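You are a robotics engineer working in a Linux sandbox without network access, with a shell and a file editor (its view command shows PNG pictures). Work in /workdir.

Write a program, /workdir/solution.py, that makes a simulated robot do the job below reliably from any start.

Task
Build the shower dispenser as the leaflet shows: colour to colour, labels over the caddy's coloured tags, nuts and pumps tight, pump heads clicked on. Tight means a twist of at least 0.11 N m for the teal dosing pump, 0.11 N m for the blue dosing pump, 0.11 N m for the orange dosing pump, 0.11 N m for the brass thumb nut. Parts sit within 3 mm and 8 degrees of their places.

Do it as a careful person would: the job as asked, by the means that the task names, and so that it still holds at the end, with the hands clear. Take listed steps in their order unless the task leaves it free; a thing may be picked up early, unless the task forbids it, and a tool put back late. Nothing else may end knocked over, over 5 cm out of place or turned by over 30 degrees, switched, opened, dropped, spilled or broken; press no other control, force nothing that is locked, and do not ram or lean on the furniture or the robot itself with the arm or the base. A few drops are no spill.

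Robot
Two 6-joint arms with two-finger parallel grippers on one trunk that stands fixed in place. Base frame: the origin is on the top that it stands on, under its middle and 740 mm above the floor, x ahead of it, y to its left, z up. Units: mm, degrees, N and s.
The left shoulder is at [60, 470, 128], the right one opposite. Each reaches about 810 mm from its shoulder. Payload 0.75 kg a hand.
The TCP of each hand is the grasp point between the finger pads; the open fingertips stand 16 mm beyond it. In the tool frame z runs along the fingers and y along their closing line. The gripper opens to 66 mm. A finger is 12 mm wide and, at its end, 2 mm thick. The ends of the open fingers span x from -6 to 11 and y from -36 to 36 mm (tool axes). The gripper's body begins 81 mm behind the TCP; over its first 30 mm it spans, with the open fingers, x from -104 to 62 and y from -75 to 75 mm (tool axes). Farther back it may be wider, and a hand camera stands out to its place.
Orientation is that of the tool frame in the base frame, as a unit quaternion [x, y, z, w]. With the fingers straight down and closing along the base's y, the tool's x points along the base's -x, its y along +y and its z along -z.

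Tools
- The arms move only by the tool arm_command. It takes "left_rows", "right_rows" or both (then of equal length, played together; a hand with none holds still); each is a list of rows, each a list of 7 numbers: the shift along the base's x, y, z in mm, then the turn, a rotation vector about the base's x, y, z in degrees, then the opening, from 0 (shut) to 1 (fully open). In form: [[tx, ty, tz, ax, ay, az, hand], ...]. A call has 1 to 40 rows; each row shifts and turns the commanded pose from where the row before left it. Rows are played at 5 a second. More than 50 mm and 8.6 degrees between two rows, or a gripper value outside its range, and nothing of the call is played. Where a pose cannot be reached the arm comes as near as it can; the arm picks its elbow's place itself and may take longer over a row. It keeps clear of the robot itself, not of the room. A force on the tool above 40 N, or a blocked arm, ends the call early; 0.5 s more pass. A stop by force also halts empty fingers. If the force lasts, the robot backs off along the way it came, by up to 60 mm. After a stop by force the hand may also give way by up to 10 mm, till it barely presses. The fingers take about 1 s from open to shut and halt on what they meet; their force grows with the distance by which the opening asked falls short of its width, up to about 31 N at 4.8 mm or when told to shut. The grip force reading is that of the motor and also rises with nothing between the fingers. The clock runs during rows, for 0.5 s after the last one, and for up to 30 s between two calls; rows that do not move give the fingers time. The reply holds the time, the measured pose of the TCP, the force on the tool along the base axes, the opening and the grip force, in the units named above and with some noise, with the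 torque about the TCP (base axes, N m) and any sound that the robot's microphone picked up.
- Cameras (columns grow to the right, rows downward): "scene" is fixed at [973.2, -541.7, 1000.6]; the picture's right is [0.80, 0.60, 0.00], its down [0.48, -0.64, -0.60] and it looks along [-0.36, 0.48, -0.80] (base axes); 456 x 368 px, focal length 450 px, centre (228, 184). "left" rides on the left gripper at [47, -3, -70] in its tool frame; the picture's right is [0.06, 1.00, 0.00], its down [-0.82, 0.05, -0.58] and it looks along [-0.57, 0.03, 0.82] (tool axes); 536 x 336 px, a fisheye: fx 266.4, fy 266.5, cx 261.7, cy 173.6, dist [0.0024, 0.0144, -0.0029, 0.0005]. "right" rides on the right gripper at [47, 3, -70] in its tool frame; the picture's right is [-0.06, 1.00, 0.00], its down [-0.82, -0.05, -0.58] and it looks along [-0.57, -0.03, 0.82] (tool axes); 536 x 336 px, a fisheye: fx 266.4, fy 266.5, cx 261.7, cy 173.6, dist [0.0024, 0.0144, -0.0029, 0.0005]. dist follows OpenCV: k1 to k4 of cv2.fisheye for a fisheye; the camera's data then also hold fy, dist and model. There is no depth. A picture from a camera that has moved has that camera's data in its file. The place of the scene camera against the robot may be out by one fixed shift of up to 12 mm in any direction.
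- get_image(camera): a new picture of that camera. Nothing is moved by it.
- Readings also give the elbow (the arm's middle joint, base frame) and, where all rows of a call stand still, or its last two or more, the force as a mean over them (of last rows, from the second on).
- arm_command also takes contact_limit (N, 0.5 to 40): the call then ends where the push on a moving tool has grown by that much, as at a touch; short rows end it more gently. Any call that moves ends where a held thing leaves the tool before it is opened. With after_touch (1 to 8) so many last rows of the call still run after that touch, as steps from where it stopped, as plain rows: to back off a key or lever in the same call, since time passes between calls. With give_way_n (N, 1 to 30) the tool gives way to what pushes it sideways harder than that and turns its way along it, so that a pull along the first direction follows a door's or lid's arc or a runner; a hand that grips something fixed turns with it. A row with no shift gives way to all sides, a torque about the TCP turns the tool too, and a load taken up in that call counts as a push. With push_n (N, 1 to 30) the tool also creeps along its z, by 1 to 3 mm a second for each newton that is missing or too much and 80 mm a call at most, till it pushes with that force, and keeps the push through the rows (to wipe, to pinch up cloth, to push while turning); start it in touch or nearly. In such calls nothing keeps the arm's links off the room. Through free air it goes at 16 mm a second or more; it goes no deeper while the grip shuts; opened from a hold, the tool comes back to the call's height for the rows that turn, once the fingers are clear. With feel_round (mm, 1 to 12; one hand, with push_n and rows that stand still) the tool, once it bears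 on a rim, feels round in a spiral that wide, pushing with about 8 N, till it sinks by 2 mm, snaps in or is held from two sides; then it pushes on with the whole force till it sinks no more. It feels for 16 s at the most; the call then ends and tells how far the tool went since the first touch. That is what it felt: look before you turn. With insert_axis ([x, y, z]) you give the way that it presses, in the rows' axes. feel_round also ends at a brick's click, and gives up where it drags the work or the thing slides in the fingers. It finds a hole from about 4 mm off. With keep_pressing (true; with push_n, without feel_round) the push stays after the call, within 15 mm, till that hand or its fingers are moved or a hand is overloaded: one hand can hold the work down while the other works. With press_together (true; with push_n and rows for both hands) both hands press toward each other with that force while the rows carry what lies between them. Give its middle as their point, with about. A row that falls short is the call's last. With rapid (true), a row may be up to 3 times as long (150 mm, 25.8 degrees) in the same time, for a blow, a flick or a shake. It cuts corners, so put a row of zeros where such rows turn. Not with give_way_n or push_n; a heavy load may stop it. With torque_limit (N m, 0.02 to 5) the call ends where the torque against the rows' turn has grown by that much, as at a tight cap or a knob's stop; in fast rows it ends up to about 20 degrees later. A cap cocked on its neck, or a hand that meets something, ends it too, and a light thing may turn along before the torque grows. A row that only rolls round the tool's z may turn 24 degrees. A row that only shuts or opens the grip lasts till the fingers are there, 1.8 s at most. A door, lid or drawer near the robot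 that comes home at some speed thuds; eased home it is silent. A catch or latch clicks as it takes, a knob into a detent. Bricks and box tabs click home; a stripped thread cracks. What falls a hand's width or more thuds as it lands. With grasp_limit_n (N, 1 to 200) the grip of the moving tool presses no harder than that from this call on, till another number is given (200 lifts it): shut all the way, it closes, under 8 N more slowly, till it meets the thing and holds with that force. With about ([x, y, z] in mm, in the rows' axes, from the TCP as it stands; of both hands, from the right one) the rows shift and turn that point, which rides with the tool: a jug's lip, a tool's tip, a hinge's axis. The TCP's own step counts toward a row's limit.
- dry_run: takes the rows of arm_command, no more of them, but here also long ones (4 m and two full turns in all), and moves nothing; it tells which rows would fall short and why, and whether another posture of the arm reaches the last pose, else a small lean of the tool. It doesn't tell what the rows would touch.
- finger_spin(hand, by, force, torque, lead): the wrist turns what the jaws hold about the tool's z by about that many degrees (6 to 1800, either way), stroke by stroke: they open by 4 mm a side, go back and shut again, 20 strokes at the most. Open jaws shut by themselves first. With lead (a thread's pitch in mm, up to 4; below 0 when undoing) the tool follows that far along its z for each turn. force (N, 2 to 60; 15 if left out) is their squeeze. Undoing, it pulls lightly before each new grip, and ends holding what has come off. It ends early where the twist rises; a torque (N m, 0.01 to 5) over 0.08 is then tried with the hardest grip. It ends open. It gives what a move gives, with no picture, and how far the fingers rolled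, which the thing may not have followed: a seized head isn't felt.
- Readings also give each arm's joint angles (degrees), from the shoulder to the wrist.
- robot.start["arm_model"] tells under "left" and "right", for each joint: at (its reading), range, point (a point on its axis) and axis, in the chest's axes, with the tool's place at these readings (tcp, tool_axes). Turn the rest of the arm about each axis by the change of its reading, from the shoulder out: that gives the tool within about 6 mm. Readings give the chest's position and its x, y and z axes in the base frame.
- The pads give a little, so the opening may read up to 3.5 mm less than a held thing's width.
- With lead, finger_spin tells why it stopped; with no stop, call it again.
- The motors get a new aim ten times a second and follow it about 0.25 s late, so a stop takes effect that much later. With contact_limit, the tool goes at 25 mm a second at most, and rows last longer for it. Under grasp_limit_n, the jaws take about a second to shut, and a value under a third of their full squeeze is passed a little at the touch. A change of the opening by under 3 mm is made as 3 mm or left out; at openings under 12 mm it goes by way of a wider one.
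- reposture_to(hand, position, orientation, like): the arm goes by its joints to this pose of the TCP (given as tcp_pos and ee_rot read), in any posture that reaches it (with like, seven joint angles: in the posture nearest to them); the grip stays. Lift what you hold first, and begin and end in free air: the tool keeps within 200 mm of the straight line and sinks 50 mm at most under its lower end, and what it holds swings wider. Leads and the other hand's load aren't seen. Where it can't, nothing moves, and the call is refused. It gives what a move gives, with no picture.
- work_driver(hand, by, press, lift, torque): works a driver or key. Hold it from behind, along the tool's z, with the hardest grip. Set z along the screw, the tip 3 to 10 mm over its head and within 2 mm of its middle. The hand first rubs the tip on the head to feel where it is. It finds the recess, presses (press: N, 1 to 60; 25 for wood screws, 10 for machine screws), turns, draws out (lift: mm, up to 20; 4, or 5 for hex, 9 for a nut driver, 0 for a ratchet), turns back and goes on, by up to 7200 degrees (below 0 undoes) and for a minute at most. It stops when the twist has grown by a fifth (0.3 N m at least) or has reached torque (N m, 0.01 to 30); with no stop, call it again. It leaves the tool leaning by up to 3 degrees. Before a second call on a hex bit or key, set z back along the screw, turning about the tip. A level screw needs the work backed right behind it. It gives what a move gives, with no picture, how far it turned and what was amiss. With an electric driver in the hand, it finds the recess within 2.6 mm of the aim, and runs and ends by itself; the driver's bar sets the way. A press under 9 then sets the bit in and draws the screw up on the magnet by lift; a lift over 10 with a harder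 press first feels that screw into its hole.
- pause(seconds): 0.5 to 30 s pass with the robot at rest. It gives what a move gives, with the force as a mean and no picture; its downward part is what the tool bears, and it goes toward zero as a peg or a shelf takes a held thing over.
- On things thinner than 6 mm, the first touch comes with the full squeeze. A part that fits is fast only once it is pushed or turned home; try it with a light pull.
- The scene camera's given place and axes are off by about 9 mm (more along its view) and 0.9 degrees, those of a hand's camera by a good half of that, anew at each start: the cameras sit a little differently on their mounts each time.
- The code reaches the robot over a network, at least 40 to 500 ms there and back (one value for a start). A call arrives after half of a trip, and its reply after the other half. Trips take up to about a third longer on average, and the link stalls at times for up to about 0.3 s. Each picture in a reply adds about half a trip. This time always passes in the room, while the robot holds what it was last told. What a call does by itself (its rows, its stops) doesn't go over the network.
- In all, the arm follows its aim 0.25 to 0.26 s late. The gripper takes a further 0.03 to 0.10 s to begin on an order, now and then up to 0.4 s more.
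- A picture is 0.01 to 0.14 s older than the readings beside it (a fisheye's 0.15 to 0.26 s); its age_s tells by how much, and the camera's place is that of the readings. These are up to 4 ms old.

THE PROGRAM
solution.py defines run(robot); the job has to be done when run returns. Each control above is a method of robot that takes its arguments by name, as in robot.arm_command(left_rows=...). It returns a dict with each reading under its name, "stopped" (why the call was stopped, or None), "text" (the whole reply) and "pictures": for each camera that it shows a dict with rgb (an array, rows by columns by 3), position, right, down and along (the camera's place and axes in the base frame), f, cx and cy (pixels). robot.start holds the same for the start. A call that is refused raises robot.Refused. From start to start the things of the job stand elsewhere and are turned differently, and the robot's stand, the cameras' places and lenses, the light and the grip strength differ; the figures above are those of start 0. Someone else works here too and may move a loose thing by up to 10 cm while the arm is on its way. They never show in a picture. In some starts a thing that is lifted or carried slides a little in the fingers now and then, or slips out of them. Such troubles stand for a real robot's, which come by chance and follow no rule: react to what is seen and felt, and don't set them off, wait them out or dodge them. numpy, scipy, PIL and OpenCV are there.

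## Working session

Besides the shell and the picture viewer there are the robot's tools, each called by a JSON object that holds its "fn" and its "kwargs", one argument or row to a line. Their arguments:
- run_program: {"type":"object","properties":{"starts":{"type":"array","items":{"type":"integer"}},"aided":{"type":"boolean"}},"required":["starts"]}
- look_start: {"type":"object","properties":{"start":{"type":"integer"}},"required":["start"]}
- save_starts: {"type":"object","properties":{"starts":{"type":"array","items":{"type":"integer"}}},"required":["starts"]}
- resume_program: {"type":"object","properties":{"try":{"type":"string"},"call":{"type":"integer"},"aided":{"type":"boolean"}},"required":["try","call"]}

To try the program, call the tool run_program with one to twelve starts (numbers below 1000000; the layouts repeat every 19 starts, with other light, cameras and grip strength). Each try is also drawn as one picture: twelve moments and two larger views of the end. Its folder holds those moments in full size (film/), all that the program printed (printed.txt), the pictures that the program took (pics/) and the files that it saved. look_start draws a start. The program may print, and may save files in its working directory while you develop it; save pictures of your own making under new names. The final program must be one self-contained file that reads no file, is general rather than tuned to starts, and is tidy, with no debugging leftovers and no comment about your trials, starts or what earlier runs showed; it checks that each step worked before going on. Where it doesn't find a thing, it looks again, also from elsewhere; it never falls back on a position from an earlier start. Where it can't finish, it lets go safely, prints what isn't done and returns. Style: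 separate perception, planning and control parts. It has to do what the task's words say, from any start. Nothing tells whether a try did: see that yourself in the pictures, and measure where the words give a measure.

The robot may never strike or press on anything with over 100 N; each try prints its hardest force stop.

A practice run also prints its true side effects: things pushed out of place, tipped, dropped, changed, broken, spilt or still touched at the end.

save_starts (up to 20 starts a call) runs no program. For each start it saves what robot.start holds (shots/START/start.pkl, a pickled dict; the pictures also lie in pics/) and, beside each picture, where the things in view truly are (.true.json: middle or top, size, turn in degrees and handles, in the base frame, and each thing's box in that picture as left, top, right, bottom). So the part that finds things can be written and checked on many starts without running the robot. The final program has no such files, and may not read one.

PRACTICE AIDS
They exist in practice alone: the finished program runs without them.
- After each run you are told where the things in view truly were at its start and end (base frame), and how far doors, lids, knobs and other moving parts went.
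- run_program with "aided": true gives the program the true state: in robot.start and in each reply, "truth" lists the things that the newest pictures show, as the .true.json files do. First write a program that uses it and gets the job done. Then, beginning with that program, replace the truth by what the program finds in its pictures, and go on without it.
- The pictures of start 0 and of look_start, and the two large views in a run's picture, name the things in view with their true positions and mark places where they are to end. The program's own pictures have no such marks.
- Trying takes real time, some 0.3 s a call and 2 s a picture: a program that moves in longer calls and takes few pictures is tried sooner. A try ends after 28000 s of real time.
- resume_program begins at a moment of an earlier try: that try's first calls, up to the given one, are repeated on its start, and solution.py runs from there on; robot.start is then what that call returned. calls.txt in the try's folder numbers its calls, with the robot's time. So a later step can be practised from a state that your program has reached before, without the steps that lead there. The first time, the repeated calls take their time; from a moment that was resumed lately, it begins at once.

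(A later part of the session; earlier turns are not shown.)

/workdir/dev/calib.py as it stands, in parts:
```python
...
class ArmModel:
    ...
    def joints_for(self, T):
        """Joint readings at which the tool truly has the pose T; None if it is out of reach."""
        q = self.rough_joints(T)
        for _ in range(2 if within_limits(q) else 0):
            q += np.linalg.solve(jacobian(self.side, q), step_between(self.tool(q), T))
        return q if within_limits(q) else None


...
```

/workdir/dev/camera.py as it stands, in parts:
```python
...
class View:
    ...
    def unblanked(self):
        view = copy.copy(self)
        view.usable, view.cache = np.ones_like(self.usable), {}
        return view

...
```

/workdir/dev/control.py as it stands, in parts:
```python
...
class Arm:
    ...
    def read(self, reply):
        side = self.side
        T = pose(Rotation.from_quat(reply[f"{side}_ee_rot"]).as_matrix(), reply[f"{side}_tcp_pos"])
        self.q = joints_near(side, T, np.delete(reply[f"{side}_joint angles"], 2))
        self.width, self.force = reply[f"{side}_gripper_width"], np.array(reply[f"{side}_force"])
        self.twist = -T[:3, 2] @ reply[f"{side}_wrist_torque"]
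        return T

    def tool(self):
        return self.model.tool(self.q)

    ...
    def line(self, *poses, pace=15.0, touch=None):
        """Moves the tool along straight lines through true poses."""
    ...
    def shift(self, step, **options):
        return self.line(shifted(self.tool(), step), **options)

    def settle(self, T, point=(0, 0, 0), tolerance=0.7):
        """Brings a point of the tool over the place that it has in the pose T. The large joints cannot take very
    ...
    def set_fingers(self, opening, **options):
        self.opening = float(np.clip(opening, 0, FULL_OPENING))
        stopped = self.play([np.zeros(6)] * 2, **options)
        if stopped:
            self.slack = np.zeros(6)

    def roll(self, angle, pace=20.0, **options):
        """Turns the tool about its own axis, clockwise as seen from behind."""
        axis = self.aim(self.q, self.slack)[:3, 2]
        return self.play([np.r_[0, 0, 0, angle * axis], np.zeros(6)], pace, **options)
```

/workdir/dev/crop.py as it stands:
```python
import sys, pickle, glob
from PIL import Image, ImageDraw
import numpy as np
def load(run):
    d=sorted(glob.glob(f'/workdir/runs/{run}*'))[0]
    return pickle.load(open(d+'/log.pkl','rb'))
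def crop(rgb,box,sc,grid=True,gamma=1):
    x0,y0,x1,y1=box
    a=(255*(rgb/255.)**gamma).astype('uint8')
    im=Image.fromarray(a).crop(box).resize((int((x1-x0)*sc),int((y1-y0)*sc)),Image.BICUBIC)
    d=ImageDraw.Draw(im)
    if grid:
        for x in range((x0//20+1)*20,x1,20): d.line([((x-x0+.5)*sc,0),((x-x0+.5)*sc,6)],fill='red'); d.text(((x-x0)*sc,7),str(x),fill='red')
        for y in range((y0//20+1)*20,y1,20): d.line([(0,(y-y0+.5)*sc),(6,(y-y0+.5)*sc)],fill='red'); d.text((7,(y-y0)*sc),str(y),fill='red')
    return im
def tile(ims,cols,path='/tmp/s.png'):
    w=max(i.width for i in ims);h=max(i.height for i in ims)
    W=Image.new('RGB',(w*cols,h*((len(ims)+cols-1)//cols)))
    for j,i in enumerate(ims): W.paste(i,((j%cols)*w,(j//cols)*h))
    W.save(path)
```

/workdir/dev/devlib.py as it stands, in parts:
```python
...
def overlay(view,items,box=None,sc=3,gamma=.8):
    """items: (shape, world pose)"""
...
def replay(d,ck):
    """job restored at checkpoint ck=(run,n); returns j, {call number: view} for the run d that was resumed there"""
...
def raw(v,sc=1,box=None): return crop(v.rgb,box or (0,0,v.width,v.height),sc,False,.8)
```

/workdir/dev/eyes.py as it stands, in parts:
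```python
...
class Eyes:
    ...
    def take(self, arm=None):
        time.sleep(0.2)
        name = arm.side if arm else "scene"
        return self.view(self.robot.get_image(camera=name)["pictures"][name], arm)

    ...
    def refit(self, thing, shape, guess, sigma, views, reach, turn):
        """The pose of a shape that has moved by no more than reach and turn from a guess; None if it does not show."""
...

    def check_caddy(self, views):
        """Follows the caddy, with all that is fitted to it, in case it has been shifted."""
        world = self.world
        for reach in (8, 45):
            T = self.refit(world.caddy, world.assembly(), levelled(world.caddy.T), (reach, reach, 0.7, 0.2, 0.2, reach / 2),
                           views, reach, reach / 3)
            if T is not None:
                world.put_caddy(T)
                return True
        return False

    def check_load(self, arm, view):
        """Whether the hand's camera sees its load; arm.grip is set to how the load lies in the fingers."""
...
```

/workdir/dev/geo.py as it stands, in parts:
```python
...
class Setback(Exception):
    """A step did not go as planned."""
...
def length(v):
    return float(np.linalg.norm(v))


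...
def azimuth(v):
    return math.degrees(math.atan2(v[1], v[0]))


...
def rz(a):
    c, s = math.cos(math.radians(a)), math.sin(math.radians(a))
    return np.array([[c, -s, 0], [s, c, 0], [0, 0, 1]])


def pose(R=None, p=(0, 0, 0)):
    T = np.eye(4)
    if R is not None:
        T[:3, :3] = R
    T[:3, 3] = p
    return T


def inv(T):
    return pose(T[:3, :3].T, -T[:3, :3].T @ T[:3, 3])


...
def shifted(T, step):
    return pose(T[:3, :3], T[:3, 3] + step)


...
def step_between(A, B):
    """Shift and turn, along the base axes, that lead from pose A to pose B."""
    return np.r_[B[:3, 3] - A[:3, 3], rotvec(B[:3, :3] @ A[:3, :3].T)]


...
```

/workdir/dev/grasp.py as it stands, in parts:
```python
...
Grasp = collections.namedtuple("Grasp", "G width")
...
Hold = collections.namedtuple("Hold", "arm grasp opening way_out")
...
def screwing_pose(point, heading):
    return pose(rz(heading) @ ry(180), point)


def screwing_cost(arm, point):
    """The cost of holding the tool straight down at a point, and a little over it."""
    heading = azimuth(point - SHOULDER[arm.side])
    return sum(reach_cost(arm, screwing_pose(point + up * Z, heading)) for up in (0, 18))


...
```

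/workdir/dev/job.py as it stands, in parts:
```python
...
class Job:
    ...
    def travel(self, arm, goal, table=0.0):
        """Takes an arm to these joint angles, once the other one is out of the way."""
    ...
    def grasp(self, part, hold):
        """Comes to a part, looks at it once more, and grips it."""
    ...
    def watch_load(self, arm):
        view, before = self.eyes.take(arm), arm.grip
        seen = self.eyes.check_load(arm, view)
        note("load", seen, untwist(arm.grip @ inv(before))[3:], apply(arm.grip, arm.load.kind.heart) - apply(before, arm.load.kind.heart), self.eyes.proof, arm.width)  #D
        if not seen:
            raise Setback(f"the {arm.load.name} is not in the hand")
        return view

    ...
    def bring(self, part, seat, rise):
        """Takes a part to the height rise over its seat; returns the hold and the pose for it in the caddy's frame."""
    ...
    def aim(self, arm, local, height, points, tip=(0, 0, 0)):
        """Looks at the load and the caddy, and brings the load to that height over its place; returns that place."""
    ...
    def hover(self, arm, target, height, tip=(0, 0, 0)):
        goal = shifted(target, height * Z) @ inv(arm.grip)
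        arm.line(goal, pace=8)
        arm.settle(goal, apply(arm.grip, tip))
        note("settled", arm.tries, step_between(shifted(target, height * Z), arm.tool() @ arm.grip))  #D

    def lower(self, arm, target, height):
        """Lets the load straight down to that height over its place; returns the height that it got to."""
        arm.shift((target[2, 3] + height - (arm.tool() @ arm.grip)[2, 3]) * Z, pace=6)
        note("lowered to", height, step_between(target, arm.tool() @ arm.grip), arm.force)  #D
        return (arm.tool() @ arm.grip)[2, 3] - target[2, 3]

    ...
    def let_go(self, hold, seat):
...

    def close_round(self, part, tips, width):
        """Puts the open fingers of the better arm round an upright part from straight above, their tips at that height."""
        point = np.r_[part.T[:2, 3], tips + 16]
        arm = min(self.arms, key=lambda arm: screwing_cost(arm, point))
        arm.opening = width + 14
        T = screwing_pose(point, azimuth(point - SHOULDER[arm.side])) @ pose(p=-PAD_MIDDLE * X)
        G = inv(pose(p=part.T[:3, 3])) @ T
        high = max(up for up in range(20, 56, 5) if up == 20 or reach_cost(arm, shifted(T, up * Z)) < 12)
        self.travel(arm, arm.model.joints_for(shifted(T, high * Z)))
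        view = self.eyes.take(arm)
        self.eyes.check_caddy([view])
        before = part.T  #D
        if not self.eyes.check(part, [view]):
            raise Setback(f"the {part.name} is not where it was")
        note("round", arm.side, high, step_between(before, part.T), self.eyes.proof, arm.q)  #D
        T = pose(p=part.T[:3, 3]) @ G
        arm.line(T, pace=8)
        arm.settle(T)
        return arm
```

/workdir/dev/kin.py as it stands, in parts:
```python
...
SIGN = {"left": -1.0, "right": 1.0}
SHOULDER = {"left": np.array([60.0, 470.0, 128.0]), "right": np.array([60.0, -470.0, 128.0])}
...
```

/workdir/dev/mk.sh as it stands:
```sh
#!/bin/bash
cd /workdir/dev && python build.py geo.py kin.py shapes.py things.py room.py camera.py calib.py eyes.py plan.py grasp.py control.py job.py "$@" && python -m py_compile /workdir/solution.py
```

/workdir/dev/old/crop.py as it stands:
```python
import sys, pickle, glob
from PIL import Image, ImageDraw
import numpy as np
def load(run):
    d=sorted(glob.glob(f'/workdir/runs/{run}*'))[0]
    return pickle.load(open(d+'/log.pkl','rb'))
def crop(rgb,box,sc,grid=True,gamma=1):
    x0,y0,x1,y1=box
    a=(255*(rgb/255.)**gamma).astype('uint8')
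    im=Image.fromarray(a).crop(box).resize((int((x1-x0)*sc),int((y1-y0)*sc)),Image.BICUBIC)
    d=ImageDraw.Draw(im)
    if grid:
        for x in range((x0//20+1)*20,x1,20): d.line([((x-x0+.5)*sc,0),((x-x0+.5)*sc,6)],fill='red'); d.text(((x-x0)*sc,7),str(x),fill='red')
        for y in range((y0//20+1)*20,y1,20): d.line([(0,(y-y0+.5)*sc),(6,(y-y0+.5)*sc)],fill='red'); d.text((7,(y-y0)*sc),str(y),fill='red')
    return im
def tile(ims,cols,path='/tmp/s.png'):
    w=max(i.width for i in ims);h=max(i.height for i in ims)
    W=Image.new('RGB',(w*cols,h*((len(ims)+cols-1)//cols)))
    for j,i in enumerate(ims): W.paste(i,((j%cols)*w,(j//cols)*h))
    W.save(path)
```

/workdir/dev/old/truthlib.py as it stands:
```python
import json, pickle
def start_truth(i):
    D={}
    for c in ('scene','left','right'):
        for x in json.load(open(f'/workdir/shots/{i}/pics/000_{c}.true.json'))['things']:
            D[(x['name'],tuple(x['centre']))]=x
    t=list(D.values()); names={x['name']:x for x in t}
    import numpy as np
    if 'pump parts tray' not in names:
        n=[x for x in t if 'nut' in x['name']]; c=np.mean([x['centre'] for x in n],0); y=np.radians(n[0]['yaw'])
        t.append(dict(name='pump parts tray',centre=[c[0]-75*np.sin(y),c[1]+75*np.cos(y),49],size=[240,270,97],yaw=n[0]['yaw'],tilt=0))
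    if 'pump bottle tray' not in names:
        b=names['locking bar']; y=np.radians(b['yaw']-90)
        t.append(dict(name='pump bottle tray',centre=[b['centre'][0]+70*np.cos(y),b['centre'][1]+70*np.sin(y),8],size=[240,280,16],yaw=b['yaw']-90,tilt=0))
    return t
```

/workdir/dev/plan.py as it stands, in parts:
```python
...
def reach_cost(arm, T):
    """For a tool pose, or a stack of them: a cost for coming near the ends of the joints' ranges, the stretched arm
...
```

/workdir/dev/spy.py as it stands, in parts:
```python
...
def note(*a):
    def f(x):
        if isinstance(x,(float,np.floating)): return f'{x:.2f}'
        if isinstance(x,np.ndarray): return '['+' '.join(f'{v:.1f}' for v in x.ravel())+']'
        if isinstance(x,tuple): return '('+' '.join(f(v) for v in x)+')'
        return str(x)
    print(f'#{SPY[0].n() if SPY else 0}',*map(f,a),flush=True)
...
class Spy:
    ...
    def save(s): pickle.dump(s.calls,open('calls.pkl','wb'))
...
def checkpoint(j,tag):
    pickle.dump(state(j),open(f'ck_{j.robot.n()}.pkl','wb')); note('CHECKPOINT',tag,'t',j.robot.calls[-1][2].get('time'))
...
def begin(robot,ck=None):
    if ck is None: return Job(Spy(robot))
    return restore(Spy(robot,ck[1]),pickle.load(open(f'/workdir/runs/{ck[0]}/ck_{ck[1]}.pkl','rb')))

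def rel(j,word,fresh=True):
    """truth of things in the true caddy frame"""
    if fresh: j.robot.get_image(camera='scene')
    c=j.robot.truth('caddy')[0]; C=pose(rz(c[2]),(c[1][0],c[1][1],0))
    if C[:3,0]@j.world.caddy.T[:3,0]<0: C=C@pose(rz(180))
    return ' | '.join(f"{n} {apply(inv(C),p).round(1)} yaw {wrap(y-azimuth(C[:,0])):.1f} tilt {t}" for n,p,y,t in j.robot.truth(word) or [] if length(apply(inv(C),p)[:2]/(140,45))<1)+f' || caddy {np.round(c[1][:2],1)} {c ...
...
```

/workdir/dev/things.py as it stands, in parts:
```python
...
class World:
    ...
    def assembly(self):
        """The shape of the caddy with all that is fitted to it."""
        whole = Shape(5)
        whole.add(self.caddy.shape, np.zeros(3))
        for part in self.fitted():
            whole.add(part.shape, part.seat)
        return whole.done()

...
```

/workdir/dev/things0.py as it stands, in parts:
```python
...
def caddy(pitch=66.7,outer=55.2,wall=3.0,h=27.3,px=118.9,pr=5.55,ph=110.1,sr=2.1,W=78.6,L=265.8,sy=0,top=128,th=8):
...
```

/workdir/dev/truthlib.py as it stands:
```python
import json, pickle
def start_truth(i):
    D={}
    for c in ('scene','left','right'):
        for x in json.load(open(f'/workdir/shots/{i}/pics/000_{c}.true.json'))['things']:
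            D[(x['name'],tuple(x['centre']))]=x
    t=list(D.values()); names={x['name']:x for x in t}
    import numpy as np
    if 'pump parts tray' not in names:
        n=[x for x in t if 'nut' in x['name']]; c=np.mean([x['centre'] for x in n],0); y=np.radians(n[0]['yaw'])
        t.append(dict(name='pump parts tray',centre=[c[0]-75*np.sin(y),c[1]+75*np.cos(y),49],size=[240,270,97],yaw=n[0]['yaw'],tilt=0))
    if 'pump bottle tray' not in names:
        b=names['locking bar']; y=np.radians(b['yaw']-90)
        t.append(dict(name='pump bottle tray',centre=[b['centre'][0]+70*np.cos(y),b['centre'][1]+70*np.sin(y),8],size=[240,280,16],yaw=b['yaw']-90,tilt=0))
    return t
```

```bash
cd /workdir/dev; head -n 36 ../runs/016_start15/printed.txt
```

```text
#272 back q6 -159.53 tw -0.06 [0.1 -0.1 -1.4] w 40.00 0.00 558.40
#273 shut q6 -159.40 tw -0.06 [-0.9 -0.3 -1.2] w 24.80 9.30 560.50
#274 roll None q6 -80.11 tw 0.08 [-1.1 -1.8 -1.6] w 23.60 10.10 562.10
#275 roll None q6 -0.06 tw 0.15 [-1.9 -1.6 -1.5] w 23.60 9.30 564.00
#276 roll None q6 80.45 tw 0.14 [-3.5 -0.1 -1.5] w 23.60 9.70 565.70
#277 roll None q6 160.05 tw 0.10 [-2.4 0.1 -1.5] w 23.60 9.80 567.30
#278 brass [117.5   1.6 130. ] yaw 64.0 tilt 0 | brass [-118.3   -0.4  129. ] yaw 15.0 tilt 0 || caddy [371.  39.] 101.0
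#280 back q6 -159.09 tw -0.05 [-1.5 0.5 -0.8] w 33.60 0.00 573.10
#281 shut q6 -159.24 tw -0.06 [-1.5 -0.2 -1.5] w 23.60 9.40 574.90
#282 roll None q6 -79.84 tw 0.12 [-1.0 -2.6 -1.4] w 23.60 9.70 576.60
#283 roll None q6 0.13 tw 0.14 [-2.4 -1.9 -1.4] w 23.60 9.20 578.30
#284 roll None q6 80.35 tw 0.12 [-4.1 0.4 -1.4] w 23.60 9.80 579.90
#285 roll None q6 160.53 tw 0.07 [-3.8 0.5 -1.3] w 23.60 9.90 581.80
#286 brass [118.1  -0.5 130. ] yaw 64.0 tilt 0 | brass [-118.1    0.5  128. ] yaw 60.0 tilt 0 || caddy [370.  38.] 101.0
#288 back q6 -159.52 tw -0.02 [-2.9 1.0 -0.3] w 33.60 0.00 587.50
#289 shut q6 -159.97 tw 0.05 [-2.4 -0.6 -0.2] w 24.00 9.60 589.40
#290 roll None q6 -80.04 tw 0.05 [-1.7 -3.3 -0.4] w 23.60 10.00 591.60
#291 roll None q6 0.36 tw 0.07 [-1.9 -2.1 -0.7] w 23.60 9.60 593.20
#292 roll None q6 80.16 tw 0.08 [-3.0 0.6 -0.6] w 23.60 10.30 595.10
#293 roll None q6 159.64 tw 0.07 [-1.6 1.0 -0.7] w 24.00 10.20 596.70
#294 brass [118.3   0.4 130. ] yaw 64.0 tilt 0 | brass [-117.3   -0.6  127. ] yaw 105.0 tilt 0 || caddy [371.  38.] 101.0
#296 back q6 -159.53 tw -0.07 [-1.4 0.6 -1.2] w 33.60 0.00 602.50
#297 shut q6 -159.89 tw -0.01 [-0.6 -0.6 -1.2] w 24.00 9.70 604.10
#298 roll None q6 -80.10 tw 0.08 [-0.7 -3.1 -1.3] w 23.60 10.00 606.30
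#299 roll None q6 0.40 tw 0.08 [-1.7 -2.4 -1.3] w 24.00 10.60 608.00
#300 roll None q6 80.29 tw 0.07 [-2.9 0.3 -1.2] w 23.60 8.90 609.60
#301 roll None q6 160.14 tw 0.08 [-1.4 0.7 -1.2] w 24.00 10.90 611.50
#302 brass [118.2  -1.6 130. ] yaw 64.0 tilt 0 | brass [-117.5    0.4  126. ] yaw 148.0 tilt 0 || caddy [371.  38.] 102.0
#304 back q6 -159.40 tw -0.07 [-2.6 1.6 -1.0] w 34.00 0.40 617.20
#305 shut q6 -159.83 tw -0.08 [-0.4 -0.5 -1.1] w 24.00 9.80 619.10
#306 roll None q6 -80.39 tw 0.10 [-0.3 -3.0 -0.6] w 24.00 10.10 620.70
#307 roll None q6 -0.02 tw 0.11 [-1.4 -2.2 -0.7] w 24.00 10.20 622.60
#308 roll None q6 80.06 tw 0.07 [-1.9 0.2 -0.8] w 24.00 9.90 624.20
#309 roll None q6 160.16 tw 0.09 [-0.1 0.8 -0.9] w 24.00 10.80 625.90
#310 brass [117.5  -0.4 130. ] yaw 64.0 tilt 0 | brass [-118.7   -0.3  125. ] yaw -167.0 tilt 0 || caddy [372.  39.] 102.0
#312 back q6 -159.35 tw -0.06 [-5.3 0.0 0.5] w 34.00 0.00 631.70
```

```bash
cd /workdir/dev; cat > m_b.py <<'E'
from spy import *
def run(robot):
    j=begin(robot,('015_start15',271)); w=j.world; arm=j.arms[1]; T0=arm.tool(); j.robot.base=320; arm.read(robot.start); arm.opening=34
    R=lambda:j.robot.calls[-1][2]; c=arm.q[5]
    def show(tag): note(tag,'cmd',c,'lag',c-arm.q[5],'tw',arm.twist,step_between(T0,arm.tool())[:3],'w',arm.width,R().get('right_finger_force'))
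    try:
        arm.set_fingers(0,grasp_limit_n=200); show('shut'); note(rel(j,'nut'))
        for m in range(28):
            s=arm.roll(10); c+=10; show(f'roll {s}')
            if m%4==3: note(rel(j,'nut').split('|',1)[1])
            if s or abs(arm.twist)>.6: break
    except Exception: traceback.print_exc(file=__import__('sys').stdout)
    finally: j.robot.save()
E
./mk.sh spy.py m_b.py
```

```text
(no output)
```

{"fn": "resume_program", "kwargs": {
  "try": "016_start15",
  "call": 320,
  "aided": true
}}

```text
start 15: the program ran to its end; ended at 679 s after 37 calls; force stops 0; side effects: caddy bar is still touched; caddy nut1 is still touched; picture: runs/017_start15/film.png
truly, at the start (base frame, mm): dispenser caddy middle [462.0, 9.0, 64.0], turned 96.0 degrees; teal pump bottle middle [603.0, -302.0, 65.0], turned 92.0 degrees; blue pump bottle middle [521.0, -305.0, 65.0], turned 92.0 degrees; orange pump bottle middle [439.0, -307.0, 65.0], turned 92.0 degrees; locking bar middle [537.0, -424.0, 19.0], turned -178.0 degrees; teal dosing pump middle [458.0, 434.0, 15.0], turned -99.0 degrees; teal pump head middle [517.0, 251.0, 13.0], turned 92.0 degrees; blue dosing pump middle [373.0, 343.0, 15.0], turned 24.0 degrees; blue pump head middle [514.0, 317.0, 13.0], turned 92.0 degrees; orange dosing pump middle [677.0, 321.0, 15.0], turned 171.0 degrees; orange pump head middle [526.0, 398.0, 13.0], turned -67.0 degrees; brass thumb nut middle [585.0, 280.0, 12.0], turned 92.0 degrees; brass thumb nut middle [583.0, 360.0, 12.0], turned 92.0 degrees; dispenser leaflet middle [189.0, 14.0, 133.0], turned 95.0 degrees; pump parts tray middle [509.0, 317.0, 49.0], turned 92.0 degrees; pump bottle tray middle [534.0, -354.0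, 8.0], turned 92.0 degrees
truly, at the end (base frame, mm): dispenser caddy middle [372.0, 39.0, 64.0], turned 102.0 degrees; teal pump bottle middle [385.0, -26.0, 70.0], turned 102.0 degrees; blue pump bottle middle [372.0, 39.0, 70.0], turned 102.0 degrees; orange pump bottle middle [359.0, 103.0, 70.0], turned 102.0 degrees; locking bar middle [373.0, 38.0, 113.0], turned 102.0 degrees; teal dosing pump middle [458.0, 434.0, 15.0], turned -99.0 degrees; teal pump head middle [517.0, 251.0, 13.0], turned 92.0 degrees; blue dosing pump middle [373.0, 343.0, 15.0], turned 24.0 degrees; blue pump head middle [514.0, 317.0, 13.0], turned 92.0 degrees; orange dosing pump middle [677.0, 321.0, 15.0], turned 171.0 degrees; orange pump head middle [526.0, 398.0, 13.0], turned -67.0 degrees; brass thumb nut middle [348.0, 154.0, 130.0], turned 166.0 degrees; brass thumb nut middle [396.0, -77.0, 124.0], turned 65.0 degrees; dispenser leaflet middle [189.0, 14.0, 133.0], turned 95.0 degrees; pump bottle tray middle [534.0, -354.0, 8.0], turned 92.0 degrees; pump parts tray middle [509.0, 317.0, 49.0], turned 92.0 degrees
 0.13 [-1.8 -1.5 -0.1] w 25.20 32.80
#325 roll None cmd -129.79 lag 0.83 tw 0.14 [-1.9 -1.4 -0.1] w 25.20 33.20
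#326 roll None cmd -119.79 lag 0.43 tw 0.16 [-1.9 -1.3 -0.0] w 25.20 33.30
#327  brass [-118.5    0.6  124. ] yaw -136.0 tilt 0 || caddy [372.  39.] 102.0
#328 roll None cmd -109.79 lag 0.40 tw 0.10 [-1.8 -1.2 -0.1] w 25.60 33.00
#329 roll None cmd -99.79 lag 0.64 tw 0.14 [-1.7 -1.3 -0.3] w 25.60 33.10
#330 roll None cmd -89.79 lag 0.50 tw 0.11 [-1.5 -1.1 -0.5] w 25.60 32.80
#331 roll None cmd -79.79 lag 0.70 tw 0.09 [-1.6 -1.1 -0.5] w 25.60 33.10
#332  brass [-118.5    0.6  124. ] yaw -178.0 tilt 0 || caddy [372.  39.] 102.0
#333 roll None cmd -69.79 lag 0.71 tw 0.08 [-1.6 -1.1 -0.4] w 25.60 32.70
#334 roll None cmd -59.79 lag 0.76 tw 0.15 [-1.4 -1.0 -0.4] w 25.60 33.00
#335 roll None cmd -49.79 lag 0.77 tw 0.10 [-1.4 -1.1 -0.3] w 25.60 33.10
#336 roll None cmd -39.79 lag 0.98 tw 0.09 [-1.3 -1.3 -0.2] w 25.20 33.10
#337  brass [-118.5    0.6  124. ] yaw 139.0 tilt 0 || caddy [372.  39.] 102.0
#338 roll None cmd -29.79 lag 0.93 tw 0.04 [-1.2 -1.3 -0.1] w 25.20 33.30
#339 roll None cmd -19.79 lag 0.64 tw 0.06 [-1.1 -1.4 -0.1] w 24.80 32.80
#340 roll None cmd -9.79 lag 0.94 tw 0.02 [-1.1 -1.5 -0.1] w 24.80 33.50
#341 roll None cmd 0.21 lag 1.04 tw 0.08 [-1.0 -1.5 -0.1] w 24.40 32.90
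#342  brass [-118.5    0.6  124. ] yaw 94.0 tilt 0 || caddy [372.  39.] 102.0
#343 roll None cmd 10.21 lag 0.93 tw 0.11 [-0.9 -1.8 -0.1] w 23.60 33.00
#344 roll None cmd 20.21 lag 1.07 tw 0.11 [-0.9 -1.7 -0.1] w 23.20 32.80
#345 roll None cmd 30.21 lag 1.05 tw 0.13 [-0.9 -1.6 -0.2] w 23.60 33.00
#346 roll None cmd 40.21 lag 1.27 tw 0.22 [-0.9 -1.6 -0.2] w 23.60 33.20
#347  brass [-118.5    0.6  124. ] yaw 47.0 tilt 0 || caddy [372.  39.] 102.0
#348 roll None cmd 50.21 lag 1.34 tw 0.13 [-0.9 -1.6 -0.1] w 24.00 33.00
#349 roll None cmd 60.21 lag 1.38 tw 0.19 [-0.9 -1.6 -0.0] w 24.00 32.70
#350 roll None cmd 70.21 lag 0.91 tw 0.19 [-0.9 -1.8 -0.0] w 24.40 33.20
#351 roll None cmd 80.21 lag 1.37 tw 0.20 [-1.0 -1.9 0.1] w 24.40 32.70
#352  brass [-118.5    0.6  124. ] yaw 5.0 tilt 0 || caddy [372.  39.] 102.0
#353 roll None cmd 90.21 lag 1.20 tw 0.12 [-0.9 -1.8 0.1] w 24.40 32.70
#354 roll None cmd 100.21 lag 0.96 tw 0.07 [-0.9 -1.9 -0.0] w 24.80 32.90
#355 roll None cmd 110.21 lag 1.00 tw 0.09 [-1.0 -2.0 0.1] w 24.80 32.00
#356 roll None cmd 120.21 lag 1.08 tw 0.25 [-1.0 -2.0 -0.0] w 24.40 33.40
#357  brass [-118.5    0.6  124. ] yaw -37.0 tilt 0 || caddy [372.  39.] 102.0
```

```bash
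cd /workdir/dev; cat > m_b.py <<'E'
from spy import *
def run(robot):
    j=begin(robot,('015_start15',271)); w=j.world; arm=j.arms[1]; T0=arm.tool(); j.robot.base=356; arm.read(robot.start); arm.opening=0
    R=lambda:j.robot.calls[-1][2]; c=arm.q[5]
    def show(tag): note(tag,'cmd',round(c),'lag',c-arm.q[5],'tw',arm.twist,step_between(T0,arm.tool())[:3],'w',arm.width)
    try:
        for k in range(2):
            arm.set_fingers(36); arm.roll(-150-arm.q[5]); 
            if k==0: arm.shift(3*Z)
            T=shifted(T0,(0,0,3)); arm.settle(pose(T[:3,:3]@rz(-150),T[:3,3]+T[:3,0]*2+(0,-1,0))); c=arm.q[5]; note(rel(j,'nut').split('|',1)[1])
            arm.set_fingers(0,grasp_limit_n=200); show('shut')
            for m in range(20):
                s=arm.roll(15); c+=15; show(f'roll {s or ""}')
                if m%4==3 or abs(arm.twist)>.25: note(rel(j,'nut').split('|',1)[1])
                if s or abs(arm.twist)>.7: return
    except Exception: traceback.print_exc(file=__import__('sys').stdout)
    finally: j.robot.save()
E
./mk.sh spy.py m_b.py; grep -c . ../runs/017_start15/calls.txt
```

```text
357
```

{"fn": "resume_program", "kwargs": {
  "try": "017_start15",
  "call": 356,
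  "aided": true
}}

```text
start 15: the program ran to its end; ended at 702 s after 19 calls; force stops 0; side effects: none; picture: runs/018_start15/film.png
truly, at the start (base frame, mm): dispenser caddy middle [462.0, 9.0, 64.0], turned 96.0 degrees; teal pump bottle middle [603.0, -302.0, 65.0], turned 92.0 degrees; blue pump bottle middle [521.0, -305.0, 65.0], turned 92.0 degrees; orange pump bottle middle [439.0, -307.0, 65.0], turned 92.0 degrees; locking bar middle [537.0, -424.0, 19.0], turned -178.0 degrees; teal dosing pump middle [458.0, 434.0, 15.0], turned -99.0 degrees; teal pump head middle [517.0, 251.0, 13.0], turned 92.0 degrees; blue dosing pump middle [373.0, 343.0, 15.0], turned 24.0 degrees; blue pump head middle [514.0, 317.0, 13.0], turned 92.0 degrees; orange dosing pump middle [677.0, 321.0, 15.0], turned 171.0 degrees; orange pump head middle [526.0, 398.0, 13.0], turned -67.0 degrees; brass thumb nut middle [585.0, 280.0, 12.0], turned 92.0 degrees; brass thumb nut middle [583.0, 360.0, 12.0], turned 92.0 degrees; dispenser leaflet middle [189.0, 14.0, 133.0], turned 95.0 degrees; pump parts tray middle [509.0, 317.0, 49.0], turned 92.0 degrees; pump bottle tray middle [534.0, -354.0, 8.0], turned 92.0 degrees
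truly, at the end (base frame, mm): dispenser caddy middle [370.0, 24.0, 64.0], turned 98.0 degrees; teal pump bottle middle [379.0, -42.0, 70.0], turned 98.0 degrees; blue pump bottle middle [371.0, 24.0, 70.0], turned 98.0 degrees; orange pump bottle middle [361.0, 89.0, 70.0], turned 98.0 degrees; locking bar middle [370.0, 23.0, 113.0], turned 98.0 degrees; teal dosing pump middle [458.0, 434.0, 15.0], turned -99.0 degrees; teal pump head middle [517.0, 251.0, 13.0], turned 92.0 degrees; blue dosing pump middle [373.0, 343.0, 15.0], turned 24.0 degrees; blue pump head middle [514.0, 317.0, 13.0], turned 92.0 degrees; orange dosing pump middle [677.0, 321.0, 15.0], turned 171.0 degrees; orange pump head middle [526.0, 398.0, 13.0], turned -67.0 degrees; brass thumb nut middle [354.0, 141.0, 130.0], turned 162.0 degrees; brass thumb nut middle [387.0, -93.0, 124.0], turned 46.0 degrees; dispenser leaflet middle [189.0, 14.0, 133.0], turned 95.0 degrees; pump bottle tray middle [534.0, -354.0, 8.0], turned 92.0 degrees; pump parts tray middle [509.0, 317.0, 49.0], turned 92.0 degrees
#364  brass [-117.7   -0.5  124. ] yaw -33.0 tilt 0 || caddy [373.  39.] 102.0
#365 shut cmd -151 lag 0.08 tw 0.07 [-1.4 -1.7 1.8] w 24.40
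#366 roll  cmd -136 lag 0.55 tw 0.23 [-2.0 -1.2 1.8] w 24.40
#367 roll  cmd -121 lag 0.96 tw 0.39 [-4.0 0.2 2.1] w 24.80
#368  brass [-118.7   -0.3  124. ] yaw -51.0 tilt 0 || caddy [373.  39.] 102.0
#369 roll  cmd -106 lag 0.67 tw 0.17 [-6.8 2.5 2.3] w 24.80
#370 roll  cmd -91 lag 0.86 tw 0.37 [-8.1 2.2 2.4] w 24.40
#371  brass [-118.3   -0.4  124. ] yaw -52.0 tilt 0 || caddy [371.  38.] 101.0
#372 roll  cmd -76 lag 0.81 tw 0.31 [-9.3 1.6 2.6] w 24.80
#373  brass [-117.9   -0.5  124. ] yaw -52.0 tilt 0 || caddy [371.  36.] 100.0
#374 roll  cmd -61 lag 0.68 tw 0.17 [-11.4 2.8 2.9] w 24.40
#375 roll stopped in row 2 (right hand): the held thing left the tool; the commanded pose is now the measured one cmd -46 lag 0.27 tw -0.03 [-11.3 6.2 5.7] w 0.00
```

```bash
cd /workdir/dev; python - <<'E'
s=open('job.py').read()
a=s.index("    def close_round(")
s=s[:a]+'''    def straddle(self, arm, part, tips):
        """Looks at an upright part and puts the fingers round it from straight above, their tips that far up it."""
        before = part.T  #D
        if not self.eyes.check_fitted(part, [self.eyes.take(arm)]):
            raise Setback(f"the {part.name} is not where it was")
        T = screwing_pose(part.T[:3, 3] + (tips + 16) * Z, azimuth(-arm.tool()[:3, 0])) @ pose(p=-X)
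        note("round", part.T[2, 3], step_between(before, part.T)[:3], self.eyes.proof, step_between(T, arm.tool()))  #D
        if length(step_between(arm.tool(), T)[:3]) > 5:
            arm.line(T, pace=8)
        arm.settle(T, tolerance=1.0)

    def tighten(self, part, width, pitch, seat, turns):
        point = part.T[:3, 3] + 21 * Z
        arm = min(self.arms, key=lambda arm: screwing_cost(arm, point))
        arm.opening = width + 12
        T = screwing_pose(point, azimuth(point - SHOULDER[arm.side]))
        high = max(up for up in range(20, 56, 5) if up == 20 or reach_cost(arm, shifted(T, up * Z)) < 12)
        self.travel(arm, arm.model.joints_for(shifted(T, high * Z)))
        self.eyes.check_caddy([self.eyes.take(arm)])
        turned, stops = 0.0, 0
        while stops < 2:
            if turned > 360 * turns:
                raise Setback(f"the {part.name} does not get tight")
            arm.roll(-SIGN[arm.side] * arm.q[5] - (150 if stops == 0 else 60))
            self.straddle(arm, part, 5.5)
            arm.set_fingers(0)
            start, T = arm.q[5], arm.tool()
            stopped = arm.roll(300 if stops == 0 else 40, 12 if stops == 0 else 5, torque_limit=0.13)
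            gone = abs(arm.q[5] - start)
            note("stroke", gone, stopped, arm.twist, arm.width, step_between(T, arm.tool())[:3], rel(self, part.name.split()[-1].replace("pump", "dosing")))  #D
            turned, stops = turned + gone, (stops + 1 if stopped else 0)
            part.T = shifted(part.T, -min(pitch * gone / 360, part.T[2, 3] - seat) * Z)
            arm.set_fingers(width + 12)
        arm.roll(-SIGN[arm.side] * arm.q[5])
        arm.shift(high * Z)
        part.seat[2] = seat
'''
open('job.py','w').write(s)
s=open('eyes.py').read()
s=s.replace('''    def check_caddy(self''','''    def check_fitted(self, part, views):
        """Whether a part is still upright near its place on the caddy; its pose is set to what these views show."""
        T = self.refit(part, part.shape, part.T, (3, 3, 1.5, 0.3, 0.3, 4 if part.kind.period else 0.1), views, 6, 0)
        if T is not None:
            part.T = pose(rz(azimuth(T[:, 0])), T[:3, 3])
        return T is not None

    def check_caddy(self''')
open('eyes.py','w').write(s)
E
cat > m_b.py <<'E'
from spy import *
def run(robot):
    j=begin(robot,('014_start15',267)); w=j.world
    try:
        for nut in w.nuts:
            j.tighten(nut,25.6,1,116,10); checkpoint(j,'nut tight')
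        for p in w.pumps[::-1][:1]:
            x=w.socket[p.paint]
            hold,local=j.bring(p,(x,0,120),108); arm=hold.arm
            note(arm.side,hold.grasp.G[:3,2],hold.grasp.width,arm.q); checkpoint(j,'pump over')
            target=j.aim(arm,local,102,[(x,0,130)],(0,0,-86)); note(rel(j,'dosing'))
            for h in (80,36,20,10,4,-2): j.lower(arm,target,h); note(rel(j,'dosing'))
            j.let_go(hold,(x,0,120)); note(rel(j,'dosing')); checkpoint(j,'pump on')
    except Exception: traceback.print_exc(file=__import__('sys').stdout)
    finally: j.robot.save()
E
./mk.sh spy.py m_b.py
```

```text
(no output)
```

{"fn": "resume_program", "kwargs": {
  "try": "014_start15",
  "call": 267,
  "aided": true
}}

```text
start 15: the program ran to its end; ended at 963 s after 222 calls; force stops 0; side effects: none; picture: runs/019_start15/film.png
truly, at the start (base frame, mm): dispenser caddy middle [462.0, 9.0, 64.0], turned 96.0 degrees; teal pump bottle middle [603.0, -302.0, 65.0], turned 92.0 degrees; blue pump bottle middle [521.0, -305.0, 65.0], turned 92.0 degrees; orange pump bottle middle [439.0, -307.0, 65.0], turned 92.0 degrees; locking bar middle [537.0, -424.0, 19.0], turned -178.0 degrees; teal dosing pump middle [458.0, 434.0, 15.0], turned -99.0 degrees; teal pump head middle [517.0, 251.0, 13.0], turned 92.0 degrees; blue dosing pump middle [373.0, 343.0, 15.0], turned 24.0 degrees; blue pump head middle [514.0, 317.0, 13.0], turned 92.0 degrees; orange dosing pump middle [677.0, 321.0, 15.0], turned 171.0 degrees; orange pump head middle [526.0, 398.0, 13.0], turned -67.0 degrees; brass thumb nut middle [585.0, 280.0, 12.0], turned 92.0 degrees; brass thumb nut middle [583.0, 360.0, 12.0], turned 92.0 degrees; dispenser leaflet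 middle [189.0, 14.0, 133.0], turned 95.0 degrees; pump parts tray middle [509.0, 317.0, 49.0], turned 92.0 degrees; pump bottle tray middle [534.0, -354.0, 8.0], turned 92.0 degrees
truly, at the end (base frame, mm): dispenser caddy middle [365.0, 40.0, 64.0], turned 99.0 degrees; teal pump bottle middle [375.0, -25.0, 70.0], turned 98.0 degrees; blue pump bottle middle [365.0, 40.0, 70.0], turned 99.0 degrees; orange pump bottle middle [356.0, 105.0, 70.0], turned 99.0 degrees; locking bar middle [365.0, 40.0, 113.0], turned 98.0 degrees; teal dosing pump middle [458.0, 434.0, 15.0], turned -99.0 degrees; teal pump head middle [517.0, 251.0, 13.0], turned 92.0 degrees; blue dosing pump middle [373.0, 343.0, 15.0], turned 24.0 degrees; blue pump head middle [514.0, 317.0, 13.0], turned 92.0 degrees; orange dosing pump middle [352.0, 106.0, 106.0], turned 59.0 degrees; orange pump head middle [526.0, 398.0, 13.0], turned -67.0 degrees; brass thumb nut middle [347.0, 157.0, 124.0], turned 155.0 degrees; brass thumb nut middle [383.0, -77.0, 124.0], turned 47.0 degrees; dispenser leaflet middle [189.0, 14.0, 133.0], turned 95.0 degrees; pump parts tray middle [509.0, 317.0, 49.0], turned 92.0 degrees; pump bottle tray middle [534.0, -354.0, 8.0], turned 92.0 degrees
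rass [118.2  -1.5 124. ] yaw 63.0 tilt 0 | brass [-118.4    0.5  124. ] yaw -52.0 tilt 0 || caddy [365.  40.] 99.0
#431 round 116.09 [-0.1 0.1 0.1] 0.73 [2.3 2.3 1.9 1.1 -0.7 0.0]
#440 stroke 4.55 stopped in row 3 (left hand): the torque grew by the amount asked; the commanded pose is now the measured one -0.21 24.80 [-0.0 0.0 -0.0] brass [118.4  -0.5 124. ] yaw 56.0 tilt 0 | brass [-118.4    0.5  124. ] yaw -52.0 tilt 0 || caddy [365.  40.] 99.0
#443 CHECKPOINT nut tight t 883.50
#443 plan orange pump inf 35.07
#445 seen [1.9 0.2 -0.8 0.0 -0.6 0.4] 0.56
#447 arrived [0.2 -1.8 1.6 0.2 -0.2 -0.5]
#449 gripped [2.7 0.0 2.6 0.4 -0.1 -0.4] 30.40 32.40
#451 load True [-0.9 4.1 -1.0] [1.8 0.0 -1.5] (0.57 0.75) 30.40
#453 load True [-0.4 -1.2 0.3] [0.0 0.1 0.3] (0.55 0.58) 30.40
#454 set down [0.4 0.7 1.5 -0.1 -0.1 0.1]
#457 lies [4.7 -0.9 -0.1 -0.2 -0.0 -0.1] 0.60
#457 plan orange pump 19.02 inf
#459 seen [0.2 1.3 -0.2 2.1 0.3 -0.1] 0.60
#461 arrived [1.4 -0.2 0.3 0.2 -0.1 -0.1]
#463 gripped [-0.5 0.6 -1.6 0.6 0.4 -0.1] 30.00 32.40
#465 load True [-0.8 0.5 0.7] [-2.0 0.2 -0.2] (0.64 0.79) 30.00
#466 left [-0.8 0.0 -0.6] 32.40 [36.0 5.5 95.3 45.0 61.6 98.8]
#466 CHECKPOINT pump over t 935.30
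#467 load True [0.7 0.8 -1.7] [0.6 0.3 0.7] (0.58 0.63) 30.00
#467 lookout [0.0 -20.0 110.0]
#469 load True [0.8 0.0 -0.4] [0.2 -0.1 -0.3] (0.60 0.62) 30.00
#469 caddy seen [-0.2 2.5 -0.3 -0.0 0.0 -0.1] 0.55
#472 settled 1 [0.5 -0.3 -2.0 0.3 0.0 -0.3]
#473 orange [ 67.4  -2.6 198. ] yaw -37.0 tilt 1 || caddy [365.  40.] 99.0
#474 lowered to 80 [0.6 -0.5 77.1 0.3 0.5 0.0] [1.7 -0.5 2.1]
#475 orange [ 66.4  -2.4 175. ] yaw -37.0 tilt 1 || caddy [365.  40.] 99.0
#476 lowered to 36 [-0.0 -0.3 35.5 0.2 0.7 -0.0] [0.5 -1.2 2.4]
#477 orange [ 66.4  -2.4 134. ] yaw -37.0 tilt 1 || caddy [365.  40.] 99.0
#478 lowered to 20 [1.0 -0.1 20.6 0.3 0.8 0.1] [1.0 -0.1 2.3]
#479 orange [ 67.4  -2.6 119. ] yaw -37.0 tilt 1 || caddy [365.  40.] 99.0
#480 lowered to 10 [0.6 0.4 9.6 0.3 0.8 0.2] [0.1 -1.0 2.2]
#481 orange [ 67.4  -2.6 108. ] yaw -37.0 tilt 1 || caddy [365.  40.] 99.0
#482 lowered to 4 [0.6 -1.5 9.7 -0.5 0.7 0.5] [0.5 0.0 7.9]
#483 orange [ 65.5  -2.3 108. ] yaw -36.0 tilt 0 || caddy [365.  40.] 99.0
#484 lowered to -2 [1.6 -3.8 8.0 -1.7 0.4 0.7] [-3.4 3.3 17.3]
#485 orange [ 64.5  -2.1 107. ] yaw -39.0 tilt 3 || caddy [365.  40.] 99.0
#488 sits [0.0 0.0 0.0 0.0 0.0 0.0] 0.00
#489 orange [ 67.2   2.5 106. ] yaw -40.0 tilt 13 || caddy [365.  40.] 99.0
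#489 CHECKPOINT pump on t None
```

```bash
cd /workdir/dev; head -n 40 ../runs/019_start15/printed.txt | sed 's/brass//g; s/tilt 0//g' | cut -c1-190
```

```text
#272 round 124.05 [1.0 1.0 -0.4] 0.70 [4.2 1.4 46.9 -0.5 -0.1 0.0]
#279 stroke 299.96 None 0.10 24.80 [-0.6 0.4 -0.8]  [118.4   1.4 130. ] yaw 65.0  |  [-118.3   -0.4  129. ] yaw 19.0  || caddy [371.  39.] 101.0
#282 round 123.29 [-0.3 0.2 0.1] 0.65 [-0.8 1.2 -0.5 0.0 -0.2 -0.0]
#289 stroke 299.75 None 0.12 24.80 [0.6 -0.7 -0.6]  [118.5  -0.6 130. ] yaw 64.0  |  [-118.2    1.6  128. ] yaw 78.0  || caddy [371.  39.] 102.0
#292 round 121.62 [0.2 -0.3 -0.8] 0.66 [1.8 0.5 -2.1 -0.3 -0.5 -0.0]
#303 stroke 299.29 None 0.10 25.20 [-0.9 0.2 -0.0]  [118.3   0.4 130. ] yaw 64.0  |  [-118.3   -0.4  127. ] yaw 140.0  || caddy [370.  39.] 101.0
#306 round 121.45 [-1.2 -0.1 0.7] 0.65 [1.7 1.9 3.0 0.3 -0.5 0.0]
#311 stroke 299.99 None 0.07 24.80 [-2.7 -0.5 -0.2]  [118.1  -0.5 130. ] yaw 64.0  |  [-117.9    1.5  126. ] yaw -159.0  || caddy [369.  38.] 101.0
#314 round 120.73 [-2.6 -1.1 0.1] 0.66 [0.8 2.1 9.3 0.7 -0.8 0.0]
#322 stroke 299.30 None 0.08 24.80 [-0.4 -1.7 -0.1]  [117.7  -0.4 130. ] yaw 64.0  |  [-117.7    0.4  126. ] yaw -98.0  || caddy [368.  38.] 100.0
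#325 round 119.76 [-2.2 -0.6 -0.1] 0.67 [-0.3 1.8 1.6 0.4 0.3 -0.0]
#330 stroke 299.81 None 0.10 24.80 [-1.6 -1.9 -0.3]  [117.5   0.6 130. ] yaw 64.0  |  [-117.5   -0.6  125. ] yaw -34.0  || caddy [367.  37.] 99.0
#333 round 118.96 [-2.6 -1.1 0.0] 0.69 [0.8 -0.2 3.0 0.0 -0.2 -0.0]
#337 stroke 299.58 None 0.06 24.80 [-2.3 -1.3 -0.5]  [118.2  -1.5 130. ] yaw 64.0  |  [-118.4    0.5  124. ] yaw 27.0  || caddy [365.  36.] 99.0
#340 round 118.25 [-2.5 -0.9 0.1] 0.67 [-0.4 -1.2 1.0 -0.2 -0.3 -0.0]
#348 stroke 81.85 stopped in row 9 (right hand): the torque grew by the amount asked; the commanded pose is now the measured one -0.18 23.60 [1.9 -3.7 -0.4]  [117.4  -0.4 130. ] yaw 64.0  | 
#351 round 117.93 [-0.3 0.8 -0.1] 0.73 [1.7 -5.0 0.4 -0.4 0.0 -0.0]
#359 stroke 11.69 stopped in row 4 (right hand): the torque grew by the amount asked; the commanded pose is now the measured one -0.30 24.80 [-0.4 0.6 -0.0]  [118.4   1.5 130. ] yaw 64.0  | 
#362 CHECKPOINT nut tight t 724.20
#367 round 124.25 [-0.3 -1.2 -0.5] 0.69 [3.5 -2.3 52.9 -0.0 0.0 -0.0]
#373 stroke 299.80 None 0.08 24.80 [-0.9 0.5 -1.0]  [117.4  -0.4 129. ] yaw 122.0  |  [-118.4    0.5  124. ] yaw -52.0  || caddy [365.  38.] 99.0
#376 round 122.29 [-1.4 0.6 -1.1] 0.72 [-1.9 -0.8 -2.9 0.0 0.4 0.0]
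#382 stroke 299.44 None 0.11 24.80 [2.0 -0.1 -0.4]  [118.1  -0.4 128. ] yaw -175.0  |  [-118.2   -0.6  124. ] yaw -51.0  || caddy [366.  38.] 98.0
#385 round 120.99 [2.6 0.8 -0.5] 0.72 [-1.2 -2.5 2.1 0.7 0.0 -0.0]
#391 stroke 300.01 None 0.08 24.80 [-1.0 -0.5 -1.4]  [118.2   0.6 127. ] yaw -115.0  |  [-118.2   -0.6  124. ] yaw -51.0  || caddy [366.  38.] 98.0
#394 round 119.82 [-0.1 0.4 -0.3] 0.72 [-0.2 0.2 -1.9 -1.0 0.9 -0.0]
#397 stroke 299.85 None 0.09 23.60 [-0.4 0.1 -1.3]  [118.4   1.5 126. ] yaw -64.0  |  [-118.2   -0.6  124. ] yaw -51.0  || caddy [366.  39.] 98.0
#400 round 119.02 [-1.2 0.8 0.0] 0.73 [1.5 -2.0 -2.7 -1.1 1.5 -0.0]
#406 stroke 299.77 None 0.09 25.20 [0.2 -0.4 -1.0]  [118.2   0.6 125. ] yaw -4.0  |  [-118.2   -0.6  124. ] yaw -51.0  || caddy [366.  39.] 98.0
#409 round 118.00 [0.1 0.2 -0.2] 0.73 [0.3 -2.6 0.4 -0.0 -0.1 0.0]
#414 stroke 299.40 None 0.11 24.80 [-0.5 -0.5 -0.4]  [118.2   0.6 125. ] yaw 58.0  |  [-117.2   -0.7  124. ] yaw -51.0  || caddy [366.  39.] 98.0
#417 round 117.14 [0.2 0.4 -0.0] 0.73 [0.7 -1.9 1.0 0.4 -0.5 -0.0]
#421 stroke 299.32 None 0.07 24.80 [-1.8 -1.3 -0.3]  [117.4   1.7 124. ] yaw 119.0  |  [-118.2   -0.6  124. ] yaw -51.0  || caddy [366.  40.] 98.0
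#424 round 116.22 [-0.5 -0.1 -0.1] 0.73 [-1.6 -0.7 1.6 1.0 0.1 -0.0]
#428 stroke 69.73 stopped in row 7 (left hand): the torque grew by the amount asked; the commanded pose is now the measured one -0.23 24.80 [3.2 0.8 0.3]  [118.2  -1.5 124. ] yaw 63.0  |  [-
#431 round 116.09 [-0.1 0.1 0.1] 0.73 [2.3 2.3 1.9 1.1 -0.7 0.0]
#440 stroke 4.55 stopped in row 3 (left hand): the torque grew by the amount asked; the commanded pose is now the measured one -0.21 24.80 [-0.0 0.0 -0.0]  [118.4  -0.5 124. ] yaw 56.0  |  [
#443 CHECKPOINT nut tight t 883.50
#443 plan orange pump inf 35.07
#445 seen [1.9 0.2 -0.8 0.0 -0.6 0.4] 0.56
```

```bash
cd /workdir/dev; cat > tb5.py <<'E'
from devlib import *
j,V=replay('019_start15',('019_start15',466))
w=j.world; a=j.arms[0]; ims=[]
for n in (467,469):
    v=V[n]; a.q=v.q
    j.eyes.check_load(a,v); print(j.eyes.proof)
    if n==469: j.eyes.check_caddy([v])
    ims.append((overlay(v.unblanked(),[(a.load.shape,a.tool()@a.grip),(w.assembly(),w.caddy.T)],(130,40,400,336),2,.8)))
ims.append(raw(V[488],2,(130,40,400,336)))
tile(ims,3)
E
python tb5.py
```

```text
(np.float64(0.5770014727809367), np.float64(0.6256237217644305))
(np.float64(0.5956388753024555), np.float64(0.6174339979918035))
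```

View /tmp/s.png

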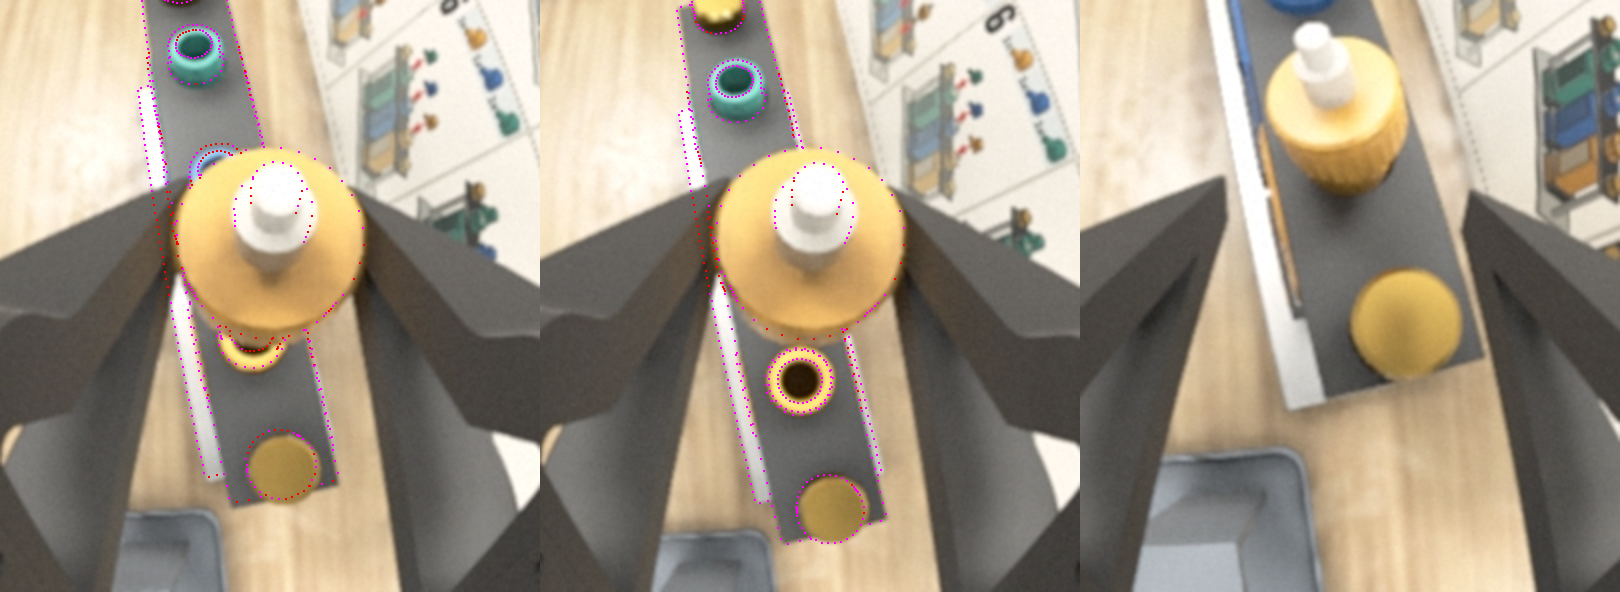

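```bash
cd /workdir/dev; cat > m_b.py <<'E'
from spy import *
def run(robot):
    j=begin(robot,('019_start15',466)); w=j.world
    try:
        p=w.pumps[2]; arm=j.arms[0]; x=w.socket[p.paint]
        local=inv(w.caddy.T)@arm.tool()@arm.grip; local=pose(rz(azimuth(local[:,0])),(x,0,120)); hold=Hold(arm,Grasp(None,32.4),0,0)
        target=j.aim(arm,local,102,[(x,0,130)],(0,0,-86)); j.lower(arm,target,60); j.hover(arm,target,24)
        for k in range(6):
            before=w.caddy.T; j.eyes.check_caddy([j.watch_load(arm)]); note('caddy',step_between(before,w.caddy.T),j.eyes.proof)
            target=w.caddy.T@local; j.hover(arm,target,15); note(rel(j,'dosing'))
            h=j.lower(arm,target,4); note(rel(j,'dosing'))
            if h<7.5: break
            j.hover(arm,target,20)
        j.lower(arm,target,-3); note(rel(j,'dosing'))
        j.let_go(hold,(x,0,124)); note(rel(j,'dosing')); checkpoint(j,'pump on')
        j.tighten(p,32.4,3,118,5); note(rel(j,'dosing')); checkpoint(j,'pump tight')
    except Exception: traceback.print_exc(file=__import__('sys').stdout)
    finally: j.robot.save()
E
./mk.sh spy.py m_b.py
```

```text
(no output)
```

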